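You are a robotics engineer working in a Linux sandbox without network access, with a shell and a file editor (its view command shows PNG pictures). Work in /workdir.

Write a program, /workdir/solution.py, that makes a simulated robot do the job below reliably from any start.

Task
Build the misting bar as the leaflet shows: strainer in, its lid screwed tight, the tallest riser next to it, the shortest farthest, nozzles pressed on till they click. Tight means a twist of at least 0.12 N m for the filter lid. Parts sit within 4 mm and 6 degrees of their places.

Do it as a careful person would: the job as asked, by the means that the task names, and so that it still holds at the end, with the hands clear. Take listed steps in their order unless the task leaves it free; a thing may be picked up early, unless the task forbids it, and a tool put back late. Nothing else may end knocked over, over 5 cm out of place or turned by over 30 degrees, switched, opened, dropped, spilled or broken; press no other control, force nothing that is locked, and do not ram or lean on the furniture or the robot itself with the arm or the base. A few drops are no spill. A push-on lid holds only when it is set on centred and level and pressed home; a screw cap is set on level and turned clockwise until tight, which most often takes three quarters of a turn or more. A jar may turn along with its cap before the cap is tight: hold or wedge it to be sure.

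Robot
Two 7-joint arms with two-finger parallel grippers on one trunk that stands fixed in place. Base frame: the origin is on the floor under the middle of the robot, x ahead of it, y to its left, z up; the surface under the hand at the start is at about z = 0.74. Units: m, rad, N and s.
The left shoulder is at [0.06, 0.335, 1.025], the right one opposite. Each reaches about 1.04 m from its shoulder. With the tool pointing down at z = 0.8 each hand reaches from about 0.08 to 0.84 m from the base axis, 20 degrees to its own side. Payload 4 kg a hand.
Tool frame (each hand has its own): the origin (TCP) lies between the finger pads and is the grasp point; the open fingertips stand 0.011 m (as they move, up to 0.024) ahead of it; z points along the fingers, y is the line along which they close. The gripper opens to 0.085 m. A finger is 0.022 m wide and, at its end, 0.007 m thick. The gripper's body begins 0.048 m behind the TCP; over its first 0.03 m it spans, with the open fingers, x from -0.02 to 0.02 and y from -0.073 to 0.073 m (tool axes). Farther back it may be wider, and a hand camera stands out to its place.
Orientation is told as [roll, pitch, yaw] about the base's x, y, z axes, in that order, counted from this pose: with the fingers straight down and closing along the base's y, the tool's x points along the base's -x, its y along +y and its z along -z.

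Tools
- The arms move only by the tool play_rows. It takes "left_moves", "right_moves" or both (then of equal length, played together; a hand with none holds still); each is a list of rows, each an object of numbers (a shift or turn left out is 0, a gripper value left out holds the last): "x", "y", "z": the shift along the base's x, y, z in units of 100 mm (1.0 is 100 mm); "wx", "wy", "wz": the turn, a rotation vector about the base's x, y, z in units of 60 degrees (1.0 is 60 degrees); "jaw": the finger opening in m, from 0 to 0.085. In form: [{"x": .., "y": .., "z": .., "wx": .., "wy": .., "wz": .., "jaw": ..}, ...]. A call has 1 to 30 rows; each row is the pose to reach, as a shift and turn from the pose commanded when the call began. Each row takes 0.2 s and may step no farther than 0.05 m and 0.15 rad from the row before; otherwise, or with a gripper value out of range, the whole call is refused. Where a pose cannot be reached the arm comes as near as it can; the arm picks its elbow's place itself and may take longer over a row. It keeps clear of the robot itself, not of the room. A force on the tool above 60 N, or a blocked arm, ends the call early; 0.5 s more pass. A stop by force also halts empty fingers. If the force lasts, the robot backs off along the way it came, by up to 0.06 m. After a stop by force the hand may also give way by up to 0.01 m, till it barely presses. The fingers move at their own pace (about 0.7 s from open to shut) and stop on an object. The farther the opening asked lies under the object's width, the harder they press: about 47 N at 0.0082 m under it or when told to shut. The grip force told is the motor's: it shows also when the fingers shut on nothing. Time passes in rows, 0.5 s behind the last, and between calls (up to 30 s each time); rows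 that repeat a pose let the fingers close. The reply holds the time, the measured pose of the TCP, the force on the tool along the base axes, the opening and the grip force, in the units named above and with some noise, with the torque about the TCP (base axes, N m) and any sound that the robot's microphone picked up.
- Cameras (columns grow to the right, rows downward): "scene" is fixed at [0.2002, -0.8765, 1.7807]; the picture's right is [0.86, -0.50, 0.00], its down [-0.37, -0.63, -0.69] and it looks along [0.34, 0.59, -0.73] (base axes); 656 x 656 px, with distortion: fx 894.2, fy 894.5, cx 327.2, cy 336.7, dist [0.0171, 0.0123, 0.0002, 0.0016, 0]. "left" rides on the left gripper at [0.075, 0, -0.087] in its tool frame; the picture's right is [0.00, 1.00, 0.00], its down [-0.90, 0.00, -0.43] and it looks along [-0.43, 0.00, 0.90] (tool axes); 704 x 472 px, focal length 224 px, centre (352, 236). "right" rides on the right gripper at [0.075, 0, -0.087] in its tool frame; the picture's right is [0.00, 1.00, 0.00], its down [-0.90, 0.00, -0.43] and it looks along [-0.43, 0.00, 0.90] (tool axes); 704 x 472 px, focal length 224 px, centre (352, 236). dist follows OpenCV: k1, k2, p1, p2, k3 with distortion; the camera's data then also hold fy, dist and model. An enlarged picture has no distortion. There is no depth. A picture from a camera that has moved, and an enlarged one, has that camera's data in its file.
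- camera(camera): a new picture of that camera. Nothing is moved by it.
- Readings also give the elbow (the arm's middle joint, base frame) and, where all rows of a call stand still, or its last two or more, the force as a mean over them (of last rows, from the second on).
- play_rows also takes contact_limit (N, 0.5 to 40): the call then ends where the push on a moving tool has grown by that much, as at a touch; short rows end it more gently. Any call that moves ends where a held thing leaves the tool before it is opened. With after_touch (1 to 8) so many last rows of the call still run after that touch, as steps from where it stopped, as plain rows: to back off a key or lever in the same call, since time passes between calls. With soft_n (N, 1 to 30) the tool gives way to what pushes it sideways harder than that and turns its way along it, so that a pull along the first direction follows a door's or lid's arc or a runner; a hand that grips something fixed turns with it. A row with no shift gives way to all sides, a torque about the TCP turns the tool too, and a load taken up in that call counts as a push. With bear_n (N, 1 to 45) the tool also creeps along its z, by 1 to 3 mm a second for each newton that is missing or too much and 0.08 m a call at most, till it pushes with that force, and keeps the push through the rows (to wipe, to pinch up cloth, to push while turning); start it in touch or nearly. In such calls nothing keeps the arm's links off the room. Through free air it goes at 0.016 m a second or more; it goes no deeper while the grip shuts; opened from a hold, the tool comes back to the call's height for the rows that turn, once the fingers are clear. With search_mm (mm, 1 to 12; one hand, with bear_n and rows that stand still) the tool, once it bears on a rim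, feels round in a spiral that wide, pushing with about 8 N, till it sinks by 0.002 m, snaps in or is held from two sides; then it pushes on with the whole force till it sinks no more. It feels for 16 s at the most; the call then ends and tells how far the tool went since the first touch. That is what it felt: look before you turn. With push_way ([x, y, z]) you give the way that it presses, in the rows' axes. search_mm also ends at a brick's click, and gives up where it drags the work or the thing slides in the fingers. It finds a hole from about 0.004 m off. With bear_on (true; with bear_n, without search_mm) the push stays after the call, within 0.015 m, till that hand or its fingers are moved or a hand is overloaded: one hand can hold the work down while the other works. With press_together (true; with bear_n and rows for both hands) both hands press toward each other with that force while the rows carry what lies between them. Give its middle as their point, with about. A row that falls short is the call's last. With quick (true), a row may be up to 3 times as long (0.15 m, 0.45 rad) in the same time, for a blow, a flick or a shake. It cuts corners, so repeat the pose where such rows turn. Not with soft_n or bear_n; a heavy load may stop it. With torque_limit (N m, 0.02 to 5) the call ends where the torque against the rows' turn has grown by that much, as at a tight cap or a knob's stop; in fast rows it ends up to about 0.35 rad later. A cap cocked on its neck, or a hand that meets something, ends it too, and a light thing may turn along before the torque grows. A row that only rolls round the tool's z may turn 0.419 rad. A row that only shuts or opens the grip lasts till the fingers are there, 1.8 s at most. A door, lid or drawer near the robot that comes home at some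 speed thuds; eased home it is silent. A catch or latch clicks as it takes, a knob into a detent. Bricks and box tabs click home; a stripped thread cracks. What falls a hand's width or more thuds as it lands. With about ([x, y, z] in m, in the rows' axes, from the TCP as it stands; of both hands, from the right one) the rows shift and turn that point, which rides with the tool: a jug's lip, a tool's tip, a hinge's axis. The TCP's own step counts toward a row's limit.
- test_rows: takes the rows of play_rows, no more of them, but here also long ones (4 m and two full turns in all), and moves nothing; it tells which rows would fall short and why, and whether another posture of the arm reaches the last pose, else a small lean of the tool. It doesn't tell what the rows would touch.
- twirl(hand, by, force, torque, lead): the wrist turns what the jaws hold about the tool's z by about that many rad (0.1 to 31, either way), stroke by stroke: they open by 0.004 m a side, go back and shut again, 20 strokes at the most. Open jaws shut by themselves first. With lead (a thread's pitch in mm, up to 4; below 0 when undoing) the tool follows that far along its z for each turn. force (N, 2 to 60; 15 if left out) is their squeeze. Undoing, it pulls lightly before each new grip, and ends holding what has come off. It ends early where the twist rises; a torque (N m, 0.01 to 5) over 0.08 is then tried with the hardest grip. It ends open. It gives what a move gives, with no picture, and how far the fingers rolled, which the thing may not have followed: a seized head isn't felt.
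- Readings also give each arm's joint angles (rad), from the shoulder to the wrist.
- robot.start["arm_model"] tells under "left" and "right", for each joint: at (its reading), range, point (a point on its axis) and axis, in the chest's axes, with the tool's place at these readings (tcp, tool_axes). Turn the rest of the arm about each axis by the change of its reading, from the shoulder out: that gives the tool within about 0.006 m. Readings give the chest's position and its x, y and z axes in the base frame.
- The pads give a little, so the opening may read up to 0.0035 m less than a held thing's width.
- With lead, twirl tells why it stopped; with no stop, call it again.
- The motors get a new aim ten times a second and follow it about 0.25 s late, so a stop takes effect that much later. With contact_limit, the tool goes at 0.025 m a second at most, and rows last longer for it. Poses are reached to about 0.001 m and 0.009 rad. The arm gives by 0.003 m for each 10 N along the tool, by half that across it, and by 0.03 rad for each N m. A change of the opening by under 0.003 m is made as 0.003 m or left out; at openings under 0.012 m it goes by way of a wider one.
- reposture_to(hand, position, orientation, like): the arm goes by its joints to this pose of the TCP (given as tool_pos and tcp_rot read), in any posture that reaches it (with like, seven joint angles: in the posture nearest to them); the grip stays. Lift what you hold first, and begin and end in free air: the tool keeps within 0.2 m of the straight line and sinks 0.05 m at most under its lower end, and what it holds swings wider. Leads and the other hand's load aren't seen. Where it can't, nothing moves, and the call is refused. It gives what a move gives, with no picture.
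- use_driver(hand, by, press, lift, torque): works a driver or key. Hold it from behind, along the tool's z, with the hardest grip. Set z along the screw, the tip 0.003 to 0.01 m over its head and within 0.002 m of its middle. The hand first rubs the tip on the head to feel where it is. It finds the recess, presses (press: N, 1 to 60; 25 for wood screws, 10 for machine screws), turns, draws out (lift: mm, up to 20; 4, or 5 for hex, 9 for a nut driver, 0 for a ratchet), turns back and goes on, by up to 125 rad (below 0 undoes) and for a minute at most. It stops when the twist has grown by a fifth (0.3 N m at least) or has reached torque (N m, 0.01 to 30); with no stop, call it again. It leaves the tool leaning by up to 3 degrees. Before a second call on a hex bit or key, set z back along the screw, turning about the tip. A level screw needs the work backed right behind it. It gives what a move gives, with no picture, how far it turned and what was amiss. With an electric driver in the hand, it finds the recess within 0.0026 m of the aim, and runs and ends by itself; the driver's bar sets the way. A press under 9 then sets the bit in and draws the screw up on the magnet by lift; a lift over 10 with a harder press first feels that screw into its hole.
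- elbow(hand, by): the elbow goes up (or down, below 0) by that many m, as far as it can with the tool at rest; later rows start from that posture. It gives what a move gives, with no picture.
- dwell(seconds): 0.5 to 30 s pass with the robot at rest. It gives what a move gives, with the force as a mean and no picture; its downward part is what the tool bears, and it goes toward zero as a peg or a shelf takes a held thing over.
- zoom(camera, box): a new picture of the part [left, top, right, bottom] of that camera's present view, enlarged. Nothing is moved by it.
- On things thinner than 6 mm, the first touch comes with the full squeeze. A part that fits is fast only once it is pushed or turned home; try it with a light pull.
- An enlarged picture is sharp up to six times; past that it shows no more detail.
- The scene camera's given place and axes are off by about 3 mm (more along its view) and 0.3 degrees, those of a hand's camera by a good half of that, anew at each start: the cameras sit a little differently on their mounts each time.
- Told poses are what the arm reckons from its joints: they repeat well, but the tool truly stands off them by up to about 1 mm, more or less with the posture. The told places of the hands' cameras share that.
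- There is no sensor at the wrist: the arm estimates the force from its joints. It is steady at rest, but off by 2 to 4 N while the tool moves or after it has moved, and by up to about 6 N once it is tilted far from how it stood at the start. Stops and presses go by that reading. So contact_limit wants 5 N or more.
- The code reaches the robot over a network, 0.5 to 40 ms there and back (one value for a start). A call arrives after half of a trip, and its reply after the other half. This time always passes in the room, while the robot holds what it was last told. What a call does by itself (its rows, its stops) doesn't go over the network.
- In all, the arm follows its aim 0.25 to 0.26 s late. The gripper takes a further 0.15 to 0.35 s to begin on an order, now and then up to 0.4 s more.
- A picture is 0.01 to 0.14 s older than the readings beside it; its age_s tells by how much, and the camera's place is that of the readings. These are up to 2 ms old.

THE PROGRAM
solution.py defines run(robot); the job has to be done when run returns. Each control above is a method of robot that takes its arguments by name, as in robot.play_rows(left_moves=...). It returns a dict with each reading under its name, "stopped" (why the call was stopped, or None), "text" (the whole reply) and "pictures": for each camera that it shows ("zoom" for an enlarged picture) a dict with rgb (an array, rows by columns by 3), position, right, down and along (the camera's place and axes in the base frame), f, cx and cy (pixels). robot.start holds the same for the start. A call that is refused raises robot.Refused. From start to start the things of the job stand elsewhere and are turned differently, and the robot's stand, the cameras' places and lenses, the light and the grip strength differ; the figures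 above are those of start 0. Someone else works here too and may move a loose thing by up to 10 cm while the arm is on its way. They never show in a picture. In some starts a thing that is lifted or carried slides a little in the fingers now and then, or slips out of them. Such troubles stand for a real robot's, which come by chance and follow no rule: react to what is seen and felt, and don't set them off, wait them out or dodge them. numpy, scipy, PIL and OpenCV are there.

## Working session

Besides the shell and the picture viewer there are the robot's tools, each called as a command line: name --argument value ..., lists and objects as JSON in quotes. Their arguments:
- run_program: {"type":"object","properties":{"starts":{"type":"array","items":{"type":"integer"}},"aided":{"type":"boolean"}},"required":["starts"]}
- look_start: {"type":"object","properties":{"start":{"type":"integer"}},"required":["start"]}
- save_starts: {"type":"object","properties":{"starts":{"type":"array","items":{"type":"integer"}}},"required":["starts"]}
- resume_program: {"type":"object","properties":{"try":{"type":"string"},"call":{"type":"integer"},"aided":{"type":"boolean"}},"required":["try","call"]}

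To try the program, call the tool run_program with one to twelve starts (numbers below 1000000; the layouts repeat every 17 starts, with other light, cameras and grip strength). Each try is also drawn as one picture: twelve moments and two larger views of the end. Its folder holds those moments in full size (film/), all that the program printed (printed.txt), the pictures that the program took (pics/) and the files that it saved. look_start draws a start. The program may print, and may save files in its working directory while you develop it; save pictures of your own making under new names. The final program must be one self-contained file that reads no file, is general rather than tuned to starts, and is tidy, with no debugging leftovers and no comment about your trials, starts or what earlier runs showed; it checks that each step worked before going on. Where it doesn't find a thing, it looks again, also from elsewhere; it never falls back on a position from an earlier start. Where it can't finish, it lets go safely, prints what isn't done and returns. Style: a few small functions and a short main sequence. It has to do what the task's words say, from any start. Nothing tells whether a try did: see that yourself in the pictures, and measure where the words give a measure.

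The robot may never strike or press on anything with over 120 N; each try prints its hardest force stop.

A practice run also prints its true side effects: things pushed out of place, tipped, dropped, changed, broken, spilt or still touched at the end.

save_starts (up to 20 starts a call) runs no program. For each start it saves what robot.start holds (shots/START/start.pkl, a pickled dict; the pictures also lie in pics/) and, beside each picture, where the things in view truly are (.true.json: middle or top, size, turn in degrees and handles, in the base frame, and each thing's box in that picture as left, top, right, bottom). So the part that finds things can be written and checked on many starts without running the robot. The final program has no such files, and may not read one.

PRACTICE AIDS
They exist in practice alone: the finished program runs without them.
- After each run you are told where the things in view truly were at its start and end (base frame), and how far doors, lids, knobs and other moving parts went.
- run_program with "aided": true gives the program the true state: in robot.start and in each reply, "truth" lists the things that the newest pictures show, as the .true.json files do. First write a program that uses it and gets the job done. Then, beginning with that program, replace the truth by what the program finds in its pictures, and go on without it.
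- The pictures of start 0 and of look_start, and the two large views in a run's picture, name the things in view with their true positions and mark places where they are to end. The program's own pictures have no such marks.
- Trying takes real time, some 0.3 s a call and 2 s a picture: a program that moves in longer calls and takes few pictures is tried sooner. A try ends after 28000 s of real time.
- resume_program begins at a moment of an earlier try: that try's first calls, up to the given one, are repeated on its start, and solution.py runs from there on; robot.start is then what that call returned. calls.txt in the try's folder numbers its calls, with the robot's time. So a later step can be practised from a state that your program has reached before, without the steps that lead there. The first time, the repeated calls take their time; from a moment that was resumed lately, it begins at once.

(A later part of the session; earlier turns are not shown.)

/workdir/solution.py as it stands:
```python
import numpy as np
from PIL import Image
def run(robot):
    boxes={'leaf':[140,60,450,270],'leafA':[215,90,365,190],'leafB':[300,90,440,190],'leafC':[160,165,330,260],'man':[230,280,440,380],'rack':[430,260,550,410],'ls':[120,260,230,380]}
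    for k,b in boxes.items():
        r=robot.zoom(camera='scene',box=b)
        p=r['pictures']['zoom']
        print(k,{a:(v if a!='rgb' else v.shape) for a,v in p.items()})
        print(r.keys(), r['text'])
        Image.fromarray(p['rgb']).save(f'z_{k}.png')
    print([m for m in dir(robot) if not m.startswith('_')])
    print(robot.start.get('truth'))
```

View /tmp/a.png

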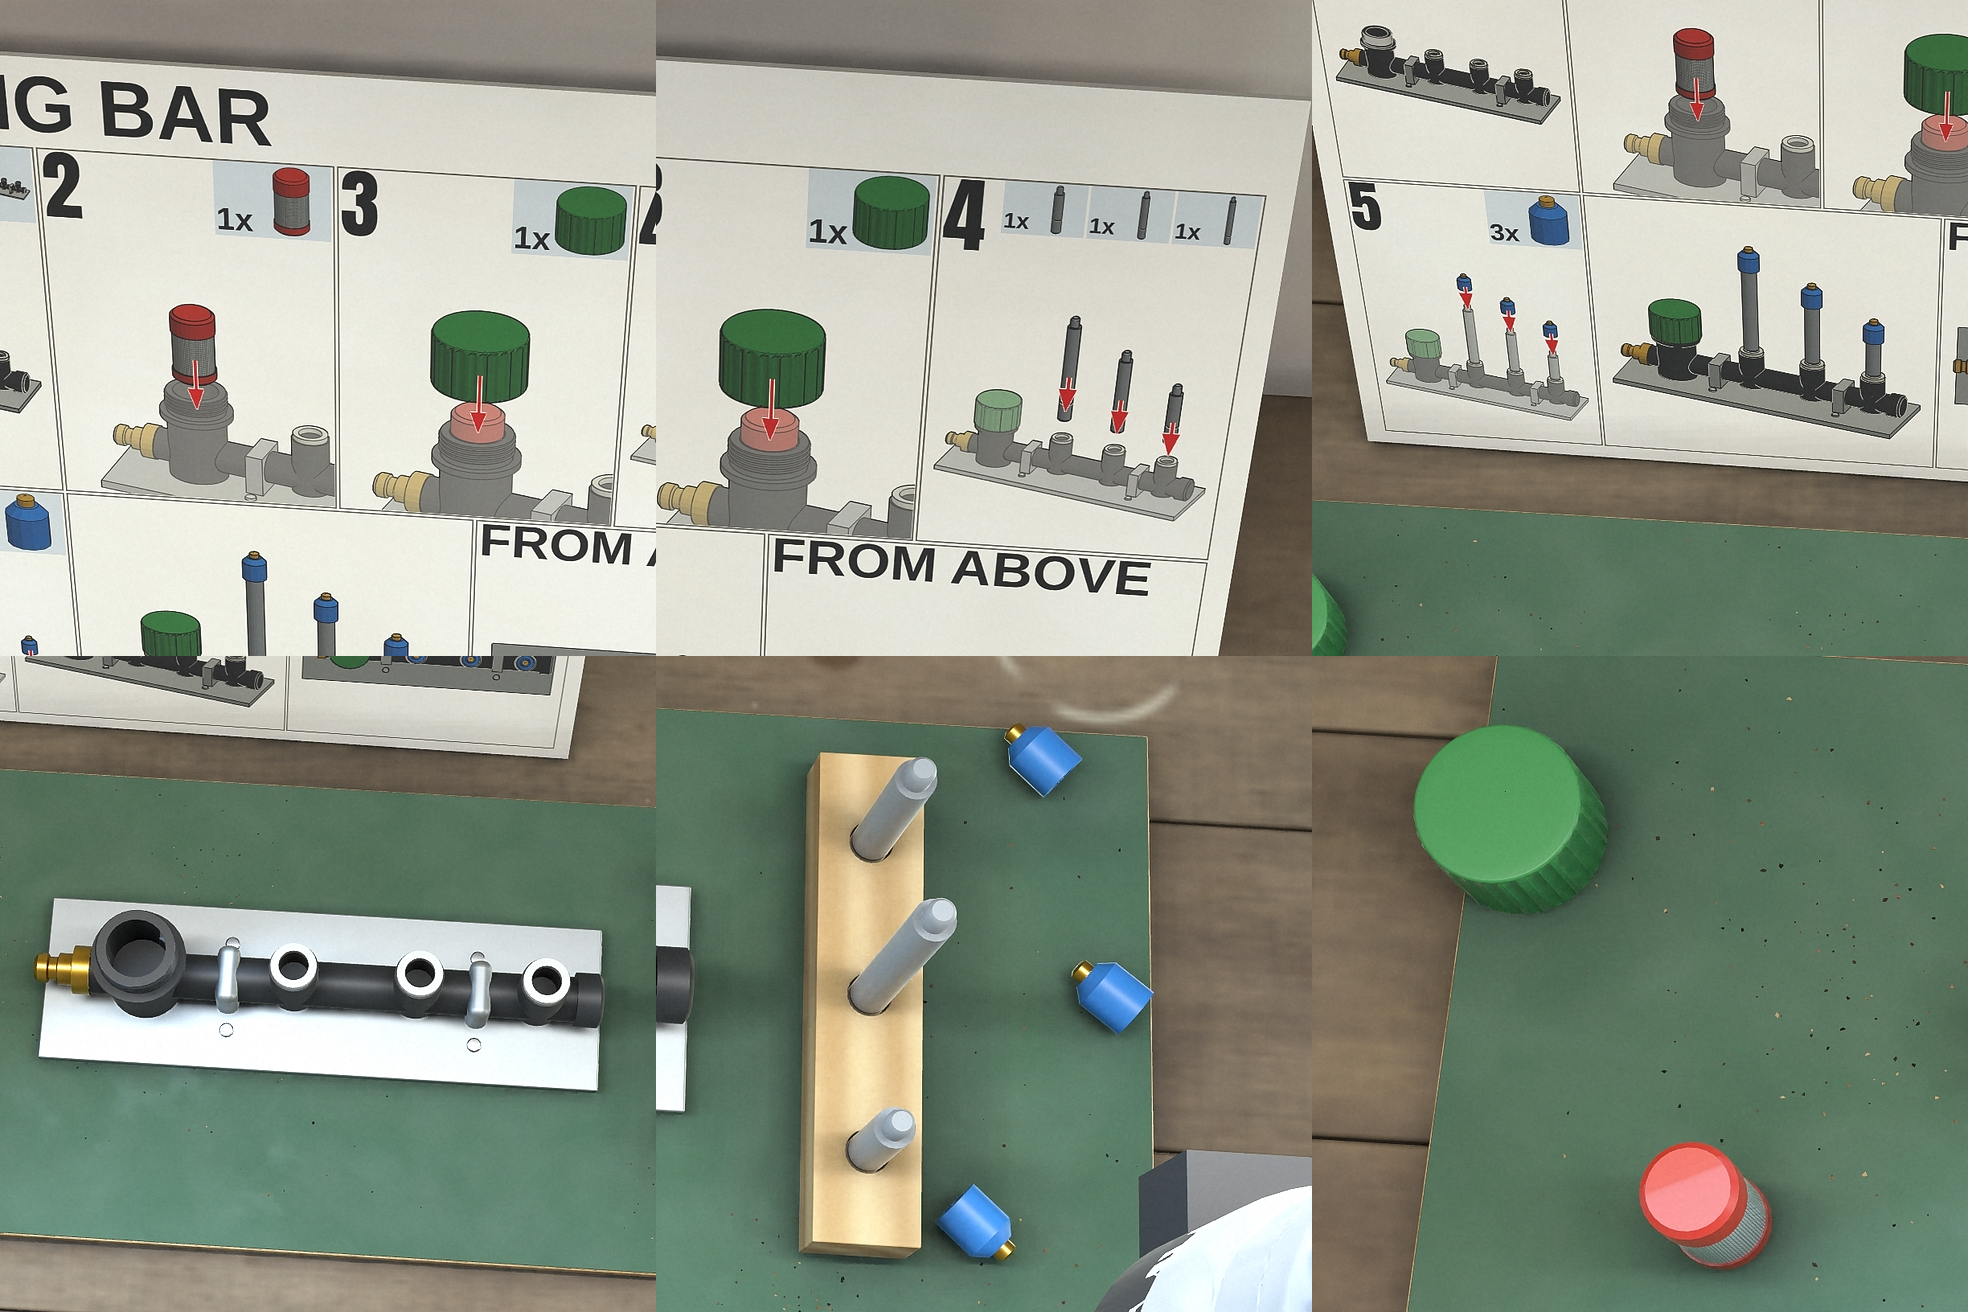

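```bash
mkdir -p /workdir/dev; cd /workdir
cat > dev/lib0.py <<'EOF'
import numpy as np, cv2, pickle, time
from scipy.spatial.transform import Rotation as Rot
from PIL import Image
R0=np.diag([-1.,1.,-1.])
def down(yaw=0.): return Rot.from_euler('z',yaw).as_matrix()@R0
class Arm:
    def __init__(s,robot,side,st): s.robot=robot; s.side=side; s.st=st
    def g(s,k): return s.st[s.side+'_'+k]
    @property
    def p(s): return np.array(s.g('tool_pos'))
    @property
    def R(s): return Rot.from_euler('xyz',s.g('tcp_rot')).as_matrix()@R0
    def upd(s,r):
        s.st.update({k:v for k,v in r.items() if k!='pictures'}); s.last=r; return r
    def rows(s,rows,**k): return s.upd(s.robot.play_rows(**{s.side+'_moves':rows},**k))
    def go(s,p=None,R=None,jaw=None,step=0.04,turn=0.13,rv=None,hold=0,**k):
        p=s.p if p is None else np.array(p,float)
        if rv is None: rv=np.zeros(3) if R is None else Rot.from_matrix(R@s.R.T).as_rotvec()
        d=p-s.p
        n=int(max(1,np.ceil(np.linalg.norm(d)/step),np.ceil(np.linalg.norm(rv)/turn)))
        m=int(np.ceil((n+hold)/30)); n=int(np.ceil(n/m))
        for j in range(m):
            rows=[row(d/m*(i+1)/n,rv/m*(i+1)/n,jaw) for i in range(n)]
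            if j==m-1: rows+=[rows[-1]]*hold
            r=s.rows(rows,**k)
            if r['stopped']: break
        return r
    def jaw(s,w): return s.rows([{'jaw':w}])
    def say(s,tag=''):
        print(tag,s.side,'t',s.st['clock'],'p',s.g('tool_pos'),'r',s.g('tcp_rot'),'F',s.g('wrist_force'),'T',s.g('ft_torque'),'gap',s.g('finger_gap'),'gf',s.g('grasp_force'),'stop',s.st['stopped'],
          {k:v for k,v in s.last.items() if not k.startswith(('left_','right_','chest')) and k not in('text','pictures','truth','clock','stopped')})
def row(d,rv=(0,0,0),jaw=None):
    r=dict(zip(('x','y','z','wx','wy','wz'),map(float,np.r_[np.array(d)*10,np.array(rv)/(np.pi/3)])))
    if jaw is not None: r['jaw']=float(jaw)
    return r
def proj(c,P):
    d=np.asarray(P,float)-c['position']; z=d@c['along']
    return np.stack([c['f']*(d@c['right'])/z+c['cx'],c['f']*(d@c['down'])/z+c['cy']],-1)
def snap(robot,cam,name,P=None,rad=0.03,base=None):
    if P is None: p=robot.camera(camera=cam)['pictures'][cam]
    else:
        c=base or robot.camera(camera=cam)['pictures'][cam]
        u=proj(c,P); h=c['f']*rad/((np.array(P)-c['position'])@c['along'])
        H,W=c['rgb'].shape[:2]
        b=[max(0,u[0]-h),max(0,u[1]-h),min(W,u[0]+h),min(H,u[1]+h)]
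        p=robot.zoom(camera=cam,box=[int(round(x)) for x in b])['pictures']['zoom']
    Image.fromarray(p['rgb']).save(name+'.png'); pickle.dump(p,open(name+'.pkl','wb')); return p
def find(truth,name): return [t for t in truth if t['name']==name]
EOF
cat > dev/e1.py <<'EOF'
def run(robot):
    st=dict(robot.start); L=Arm(robot,'left',st); Rr=Arm(robot,'right',st)
    T=robot.start['truth']
    m=np.array(find(T,'mist manifold')[0]['centre'])
    t0=time.time()
    r=L.go([0.60,0.20,0.95],down(0)); print(r['text'],r.keys(),r['pictures'].keys(),time.time()-t0)
    L.go([m[0],m[1]+0.1,0.90],down(0)); L.say(); 
    t0=time.time(); r=robot.camera(camera='left'); print(r['text'],r.keys(),time.time()-t0)
    c=snap(robot,'left','a0'); snap(robot,'left','a1',[m[0],m[1]+0.1,0.82],0.04,c)
    s=np.array(find(T,'strainer')[0]['centre'])
    L.go([s[0],s[1],0.90]);L.go([s[0]-0.05,s[1],0.80]); L.say(); c=snap(robot,'left','a2'); snap(robot,'left','a3',s,0.04,c)
    L.go([s[0]-0.05,s[1],0.95]); L.go([0.45,0.3,1.0])
    Rr.go([0.60,-0.22,1.0],down(0)); Rr.go([m[0],m[1]-0.04,0.97]); Rr.go([m[0],m[1]-0.04,0.88]); Rr.say()
    c=snap(robot,'right','a4'); snap(robot,'right','a5',[m[0],m[1]-0.05,0.81],0.03,c)
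    Rr.go([m[0],m[1]-0.04,0.97]); Rr.go([0.6,-0.3,0.97]); Rr.go([0.69,-0.31,0.95]);Rr.go([0.69,-0.32,0.84]); Rr.say()
    c=snap(robot,'right','a6'); snap(robot,'right','a7',[0.692,-0.31,0.762],0.025,c)
    snap(robot,'right','a8',[0.68,-0.217,0.87],0.04,c)
EOF
cat > dev/sheet.py <<'EOF'
import sys,glob
from PIL import Image
def sheet(files,out='/tmp/a.png',cols=3,w=520):
    ims=[Image.open(f).convert('RGB') for f in files]
    ims=[i.resize((w,int(i.height*w/i.width))) for i in ims]
    rows=[ims[i:i+cols] for i in range(0,len(ims),cols)]
    H=sum(max(i.height for i in r) for r in rows); W=Image.new('RGB',(w*min(cols,len(ims)),H)); y=0
    for r in rows:
        for k,i in enumerate(r): W.paste(i,(k*w,y))
        y+=max(i.height for i in r)
    W.save(out)
if __name__=='__main__':
    sheet(sys.argv[3:],cols=int(sys.argv[1]),w=int(sys.argv[2]))
EOF
cat dev/lib0.py dev/e1.py > solution.py
```

```text
(no output)
```

run_program --starts '[10]' --aided true

```text
start 10: the program ran to its end; ended at 22 s after 23 calls; force stops 0; side effects: none; picture: runs/003_start10/film.png
truly, at the start (base frame, m): strainer middle [0.613, 0.233, 0.778], turned -109.0 degrees; tall riser middle [0.68, -0.217, 0.827], turned -90.0 degrees; medium riser middle [0.74, -0.217, 0.812], turned -90.0 degrees; short riser middle [0.62, -0.217, 0.797], turned -90.0 degrees; filter lid middle [0.733, 0.31, 0.769], turned 149.0 degrees; mist nozzle middle [0.596, -0.263, 0.762], turned -131.0 degrees; mist nozzle middle [0.692, -0.31, 0.762], turned 51.0 degrees; mist nozzle middle [0.786, -0.284, 0.762], turned 50.0 degrees; mist manifold middle [0.68, 0.0, 0.789], turned -90.0 degrees; green potting board middle [0.67, -0.002, 0.76], turned -90.0 degrees
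truly, at the end (base frame, m): strainer middle [0.596, 0.181, 0.778], turned 163.0 degrees; tall riser middle [0.68, -0.217, 0.827], turned -90.0 degrees; medium riser middle [0.74, -0.217, 0.812], turned -90.0 degrees; short riser middle [0.62, -0.217, 0.797], turned -90.0 degrees; filter lid middle [0.733, 0.31, 0.769], turned 149.0 degrees; mist nozzle middle [0.598, -0.265, 0.762], turned -42.0 degrees; mist nozzle middle [0.694, -0.312, 0.762], turned -37.0 degrees; mist nozzle middle [0.782, -0.282, 0.763], turned 147.0 degrees; green potting board middle [0.67, -0.002, 0.76], turned -90.0 degrees; mist manifold middle [0.68, 0.0, 0.789], turned -90.0 degrees
clock: 1.8
left_tool_pos: [0.6006, 0.2, 0.9498]
left_tcp_rot: [0.0, 0.002, 0.0]
left_wrist_force: [1.1, 2.9, 1.3]
left_ft_torque: [-0.49, 0.14, 0.05]
left_finger_gap: 0.0853
left_grasp_force: 0.1
left_joint angles: [-0.016, 0.714, -0.489, 1.216, 0.325, 1.29, 2.681]
left_elbow: [0.3329, 0.34, 1.3449]
right_tool_pos: [0.4946, -0.2245, 1.0507]
right_tcp_rot: [0.002, 0.0, 0.0]
right_wrist_force: [0.1, -1.4, 0.4]
right_ft_torque: [0.17, 0.06, -0.02]
right_finger_gap: 0.0853
right_grasp_force: 0.1
right_joint angles: [-0.417, 0.553, -1.11, 1.408, 0.49, 1.477, 2.466]
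right_elbow: [0.254, -0.4261, 1.3859]
left joints allow a turn about the tool's z of: [0.698, -6.283]
chest position: [-0.0001, -0.0, 1.025]
chest axes: [[1.0, 0.0, 0.0], [0.0, 1.0, 0.0], [0.0, 0.0, 1.0]] dict_keys(['stopped', 'text', 'clock', 'left_tool_pos', 'left_tcp_rot', 'left_wrist_force', 'left_ft_torque', 'left_finger_gap', 'left_grasp_force', 'left_joint angles', 'left_elbow', 'right_tool_pos', 'right_tcp_rot', 'right_wrist_force', 'right_ft_torque', 'right_finger_gap', 'right_grasp_force', 'right_joint angles', 'right_elbow', "left joints allow a turn about the tool's z of", 'chest position', 'chest axes', 'truth', 'pictures']) dict_keys([]) 0.7963225841522217
 left t 3.1 p [0.6795, 0.0999, 0.9001] r [0.002, 0.0, 0.002] F [0.1, 1.1, 2.7] T [-0.27, 0.01, -0.08] gap 0.0853 gf 0.0 stop None {"left joints allow a turn about the tool's z of": [0.524, -6.109]}
taken dict_keys(['stopped', 'text', 'taken', 'truth', 'pictures']) 0.45252013206481934
 left t 7.4 p [0.5632, 0.2343, 0.7995] r [0.0, 0.0, 0.0] F [0.0, 0.6, 2.1] T [-0.05, -0.07, 0.06] gap 0.0853 gf 0.1 stop None {"left joints allow a turn about the tool's z of": [0.873, -6.283]}
 right t 14.7 p [0.6805, -0.0402, 0.8818] r [0.001, -0.002, -0.002] F [0.3, -1.6, -0.2] T [0.35, 0.07, -0.01] gap 0.0853 gf 0.0 stop None {"right joints allow a turn about the tool's z of": [5.76, -0.524]}
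 right t 21.4 p [0.6901, -0.3197, 0.8404] r [0.002, 0.0, -0.002] F [1.0, 1.1, 1.1] T [-0.15, 0.2, 0.03] gap 0.0853 gf 0.0 stop None {"right joints allow a turn about the tool's z of": [6.283, -0.349]}
```

```bash
cd /workdir/runs/003_start10; python3 ../../dev/sheet.py 3 600 a0.png a1.png a2.png a3.png a4.png a5.png a6.png a7.png a8.png; cat calls.txt | cut -c1-150 | head -30
```

```text
1 1.8 s play_rows
2 3.1 s play_rows
3 3.1 s camera
4 3.1 s camera
5 3.3 s zoom
6 5.6 s play_rows
7 7.4 s play_rows
8 7.4 s camera
9 7.7 s zoom
10 9.3 s play_rows
11 10.7 s play_rows
12 11.8 s play_rows
13 13.6 s play_rows
14 14.7 s play_rows
15 14.7 s camera
16 14.9 s zoom
17 16.2 s play_rows
18 19.0 s play_rows
19 20.1 s play_rows
20 21.4 s play_rows
21 21.4 s camera
22 21.6 s zoom
23 21.8 s zoom
```

View /tmp/a.png

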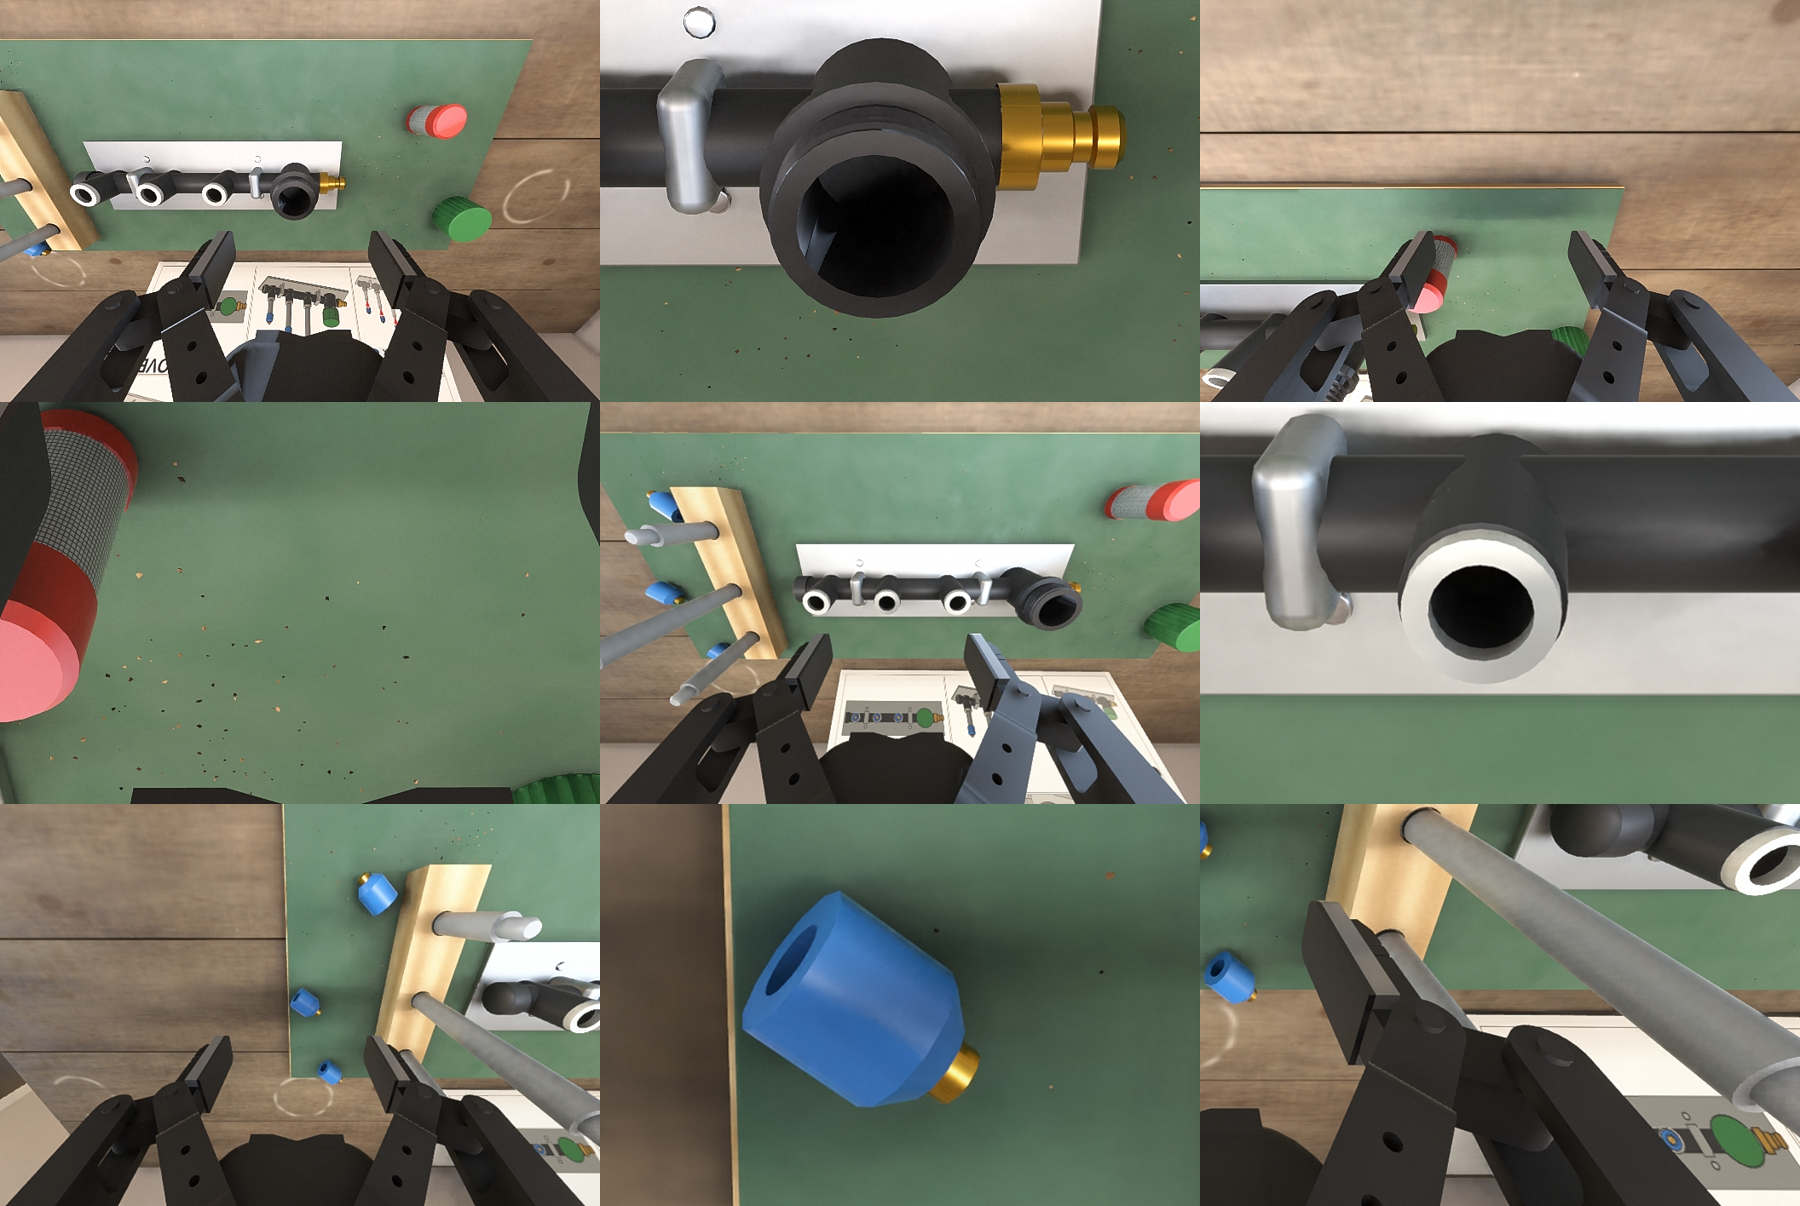

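```bash
cd /workdir
cat > dev/e2.py <<'EOF'
def views(robot,A,name,P,rad,h,yaws,back=0.0):
    for i,y in enumerate(yaws):
        R=down(y); A.go(np.array([P[0],P[1],h])+R[:,0]*back, rv=np.array([0,0,y-A.yaw])); A.yaw=y
        A.go(np.array([P[0],P[1],h])+R[:,0]*back,R)
        c=snap(robot,A.side,f'{name}{i}f'); snap(robot,A.side,f'{name}{i}',P,rad,c); A.say(name)
def run(robot):
    st=dict(robot.start); L=Arm(robot,'left',st); Rr=Arm(robot,'right',st); L.yaw=Rr.yaw=0
    T=robot.start['truth']
    m=np.array(find(T,'mist manifold')[0]['centre'])
    Rr.go([0.42,-0.45,1.05])
    L.go([0.60,0.20,0.95],down(0))
    views(robot,L,'bowl',m+[0,0.1,0.03],0.04,0.88,[0,-1.57,-3.14,0])
    views(robot,L,'porta',m+[0,0.02,0.025],0.025,0.87,[0])
    L.go([0.6,0.25,0.9])
    s=np.array(find(T,'strainer')[0]['centre'])
    views(robot,L,'str',s,0.045,0.85,[0,-1.57,-3.14,0],0.02)
    s=np.array(find(T,'filter lid')[0]['centre'])
    views(robot,L,'lid',s,0.045,0.84,[0,-1.57,0],0.02)
    pickle.dump(robot.camera(camera='left')['truth'],open('truthL.pkl','wb'))
    L.go([0.42,0.45,1.05])
    Rr.go([0.6,-0.2,1.0],down(0))
    for k,n in enumerate(['short riser','tall riser','medium riser']):
        t=find(T,n)[0]; s=np.array(t['centre']); s[2]=t['foot_top_z'][1]-0.015
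        views(robot,Rr,f'ris{k}_',s,0.03,0.93,[0,1.57,0],0.02)
    views(robot,Rr,'portc',m+[0,-0.1,0.025],0.03,0.93,[0])
    views(robot,Rr,'portb',m+[0,-0.04,0.025],0.03,0.93,[0,1.57,3.14,0])
    Rr.go([0.68,-0.33,0.95])
    s=np.array([t['centre'] for t in find(robot.camera(camera='right')['truth'],'mist nozzle')]); print(s); s=s[np.argmin(s[:,1])]
    views(robot,Rr,'noz',s,0.025,0.86,[0,1.57,0],0.0)
    Rr.go([0.68,-0.33,1.0]); Rr.go([0.55,-0.2,1.1]); snap(robot,'right','overR'); L.go([0.55,0.2,1.1]); snap(robot,'left','overL')
EOF
cat dev/lib0.py dev/e2.py > solution.py
```

```text
(no output)
```

run_program --starts '[13]' --aided true

```text
start 13: the program ran to its end; ended at 145 s after 129 calls; force stops 0; side effects: none; picture: runs/004_start13/film.png
truly, at the start (base frame, m): strainer middle [0.664, 0.252, 0.778], turned -169.0 degrees; tall riser middle [0.68, -0.217, 0.827], turned -90.0 degrees; medium riser middle [0.74, -0.217, 0.812], turned -90.0 degrees; short riser middle [0.62, -0.217, 0.797], turned -90.0 degrees; filter lid middle [0.783, 0.287, 0.769], turned -124.0 degrees; mist nozzle middle [0.663, -0.314, 0.762], turned -73.0 degrees; mist nozzle middle [0.714, -0.277, 0.762], turned -105.0 degrees; mist nozzle middle [0.788, -0.368, 0.75], turned -70.0 degrees; mist manifold middle [0.68, 0.0, 0.789], turned -90.0 degrees
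truly, at the end (base frame, m): strainer middle [0.664, 0.252, 0.778], turned -169.0 degrees; tall riser middle [0.68, -0.217, 0.827], turned -90.0 degrees; medium riser middle [0.74, -0.217, 0.812], turned -90.0 degrees; short riser middle [0.62, -0.217, 0.797], turned -90.0 degrees; filter lid middle [0.783, 0.287, 0.769], turned -124.0 degrees; mist nozzle middle [0.663, -0.314, 0.762], turned -73.0 degrees; mist nozzle middle [0.714, -0.277, 0.762], turned -105.0 degrees; mist nozzle middle [0.788, -0.368, 0.75], turned -70.0 degrees; mist manifold middle [0.68, 0.0, 0.789], turned -90.0 degrees; green potting board middle [0.67, -0.002, 0.76], turned -90.0 degrees
rn about the tool's z of": [0.0, -6.109], 'stops so far': 1}
portb right t 102.5 p [0.6778, -0.0921, 0.9293] r [0.009, -0.011, 0.028] F [1.0, -1.0, -0.5] T [0.03, 0.1, -0.02] gap 0.0853 gf 0.0 stop None {'right hand out of reach, approached as far as the arm can': 'row 1 (row 1: joint 7 at its end (1 is at the shoulder); short by 0.025 m and 0.017 rad)', "right joints allow a turn about the tool's z of": [0.0, -6.109], 'stops so far': 1}
portb right t 106.8 p [0.6799, -0.0403, 0.9316] r [-0.002, -0.007, 1.569] F [0.7, 0.1, -0.5] T [0.04, -0.02, -0.01] gap 0.0853 gf 0.0 stop None {"right joints allow a turn about the tool's z of": [1.222, -4.712], 'stops so far': 1}
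portb right t 111.2 p [0.6802, -0.0407, 0.9296] r [0.007, 0.002, 3.136] F [0.9, -1.0, 0.1] T [0.06, 0.16, 0.01] gap 0.0853 gf 0.0 stop None {"right joints allow a turn about the tool's z of": [2.793, -3.142], 'stops so far': 1}
portb right t 117.8 p [0.6786, -0.0395, 0.9298] r [0.007, -0.004, 0.232] F [0.5, -0.5, -0.6] T [0.21, 0.04, -0.06] gap 0.0853 gf 0.0 stop None {'right hand out of reach, approached as far as the arm can': 'row 1 (row 1: joint 7 at its end (1 is at the shoulder); short by 0.001 m and 0.105 rad)', "right joints allow a turn about the tool's z of": [0.0, -6.109], 'stops so far': 1}
[[ 0.663 -0.314  0.762]
 [ 0.714 -0.277  0.762]
 [ 0.788 -0.368  0.75 ]]
noz right t 128.8 p [0.7851, -0.3694, 0.862] r [0.0, -0.018, 0.042] F [-0.4, -2.7, -2.8] T [0.25, -0.15, 0.03] gap 0.0853 gf 0.1 stop None {'right hand out of reach, approached as far as the arm can': 'row 2 (row 2: joint 4, 7 at its end (1 is at the shoulder); short by 0.004 m and 0.052 rad)', "right joints allow a turn about the tool's z of": [0.0, -5.934], 'stops so far': 1}
noz right t 133.6 p [0.7849, -0.3675, 0.8594] r [-0.014, -0.014, 1.41] F [0.5, -0.5, -0.3] T [0.12, 0.03, -0.06] gap 0.0853 gf 0.1 stop None {'right hand out of reach, approached as far as the arm can': 'row 2 (row 2: joint 4 at its end (1 is at the shoulder); short by 0.003 m and 0.052 rad)', "right joints allow a turn about the tool's z of": [1.396, -4.712], 'stops so far': 1}
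noz right t 137.8 p [0.7852, -0.3676, 0.8588] r [-0.011, -0.014, 0.091] F [1.4, -0.7, -0.9] T [0.05, 0.17, 0.02] gap 0.0853 gf 0.1 stop None {'right hand out of reach, approached as far as the arm can': 'row 2 (row 2: joint 4 at its end (1 is at the shoulder); short by 0.003 m and 0.087 rad)', "right joints allow a turn about the tool's z of": [0.0, -5.934], 'stops so far': 1}
```

```bash
cd /workdir/runs/004_start13; cut -c1-110 printed.txt | head -24; python3 ../../dev/sheet.py 4 450 str0.png str1.png lid0.png lid1.png ris0_0.png ris1_0.png ris2_1.png noz0.png noz1.png bowl2.png overR.png overL.png
```

```text
bowl left t 6.0 p [0.6797, 0.1005, 0.8805] r [-0.002, -0.007, 0.002] F [-0.2, 0.4, -0.5] T [-0.33, 0.03, 0.08]
bowl left t 10.0 p [0.6788, 0.1007, 0.8801] r [-0.001, -0.007, -0.747] F [0.2, -1.2, -2.1] T [0.38, 0.3, 0.15]
bowl left t 12.0 p [0.6788, 0.1032, 0.879] r [-0.001, -0.007, -0.747] F [-0.2, 0.1, -1.7] T [-0.12, -0.05, 0.1
bowl left t 22.4 p [0.6797, 0.1004, 0.8806] r [-0.007, -0.002, -0.007] F [-0.5, -0.8, -1.5] T [0.16, 0.01, 0.0
porta left t 25.0 p [0.6804, 0.0207, 0.8711] r [-0.004, 0.002, -0.004] F [0.1, -0.7, -2.1] T [0.07, 0.22, 0.22
str left t 30.7 p [0.6438, 0.2517, 0.8499] r [0.0, -0.004, -0.001] F [0.4, -0.8, -1.9] T [0.02, 0.25, 0.3] gap
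str left t 34.0 p [0.653, 0.2617, 0.8495] r [-0.002, -0.002, -0.743] F [-1.1, 0.3, -2.3] T [-0.02, -0.1, 0.1] 
str left t 36.0 p [0.653, 0.2617, 0.8496] r [-0.002, -0.002, -0.743] F [-1.0, 0.3, -2.3] T [-0.02, -0.08, 0.1]
str left t 46.4 p [0.643, 0.2516, 0.8497] r [-0.007, 0.003, 0.002] F [-1.1, 1.0, -0.9] T [-0.16, 0.0, 0.09] ga
lid left t 49.1 p [0.7629, 0.2865, 0.8404] r [0.003, -0.009, 0.0] F [-0.1, -0.5, -1.4] T [0.02, 0.05, -0.04] g
lid left t 51.5 p [0.7642, 0.2899, 0.8401] r [0.002, -0.009, -0.267] F [0.7, 0.0, -2.3] T [0.04, 0.15, 0.11] g
lid left t 57.8 p [0.7627, 0.2859, 0.8402] r [-0.004, 0.005, -0.005] F [-0.1, 1.0, -1.8] T [-0.21, 0.12, -0.06
ris0_ right t 66.0 p [0.6, -0.2166, 0.9295] r [0.0, 0.0, 0.0] F [0.8, 0.4, -0.9] T [-0.05, -0.03, -0.1] gap 0.
ris0_ right t 70.5 p [0.6199, -0.2371, 0.93] r [-0.005, 0.002, 1.562] F [1.1, -1.3, -0.9] T [0.28, 0.1, 0.04] 
ris0_ right t 74.8 p [0.6003, -0.2174, 0.93] r [0.0, 0.002, -0.004] F [0.0, -1.7, -0.4] T [0.3, -0.14, -0.04] 
ris1_ right t 77.1 p [0.6603, -0.2172, 0.93] r [-0.002, -0.005, 0.005] F [-0.8, -0.8, -2.1] T [0.04, -0.24, -0
ris1_ right t 81.5 p [0.6795, -0.2375, 0.9298] r [-0.007, -0.004, 1.567] F [0.0, -0.8, -1.4] T [0.07, 0.16, 0.
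ris1_ right t 86.0 p [0.6604, -0.2171, 0.931] r [0.003, 0.0, -0.002] F [1.1, -1.2, -0.2] T [0.16, 0.01, -0.16]
ris2_ right t 88.2 p [0.7203, -0.2164, 0.9303] r [0.001, 0.0, 0.0] F [1.2, 0.0, -1.9] T [-0.07, -0.02, -0.13] 
ris2_ right t 92.8 p [0.7395, -0.2367, 0.9299] r [0.002, -0.003, 1.569] F [-0.3, 0.1, -0.7] T [0.05, -0.04, -0
ris2_ right t 97.3 p [0.7202, -0.2171, 0.9304] r [0.005, 0.004, 0.0] F [-0.5, -0.3, -1.7] T [-0.06, -0.2, 0.1]
portc right t 100.5 p [0.6805, -0.1043, 0.9296] r [0.002, 0.0, 0.014] F [0.4, -0.8, -1.4] T [0.14, 0.07, 0.02]
portb right t 102.5 p [0.6778, -0.0921, 0.9293] r [0.009, -0.011, 0.028] F [1.0, -1.0, -0.5] T [0.03, 0.1, -0.
portb right t 106.8 p [0.6799, -0.0403, 0.9316] r [-0.002, -0.007, 1.569] F [0.7, 0.1, -0.5] T [0.04, -0.02, -
```

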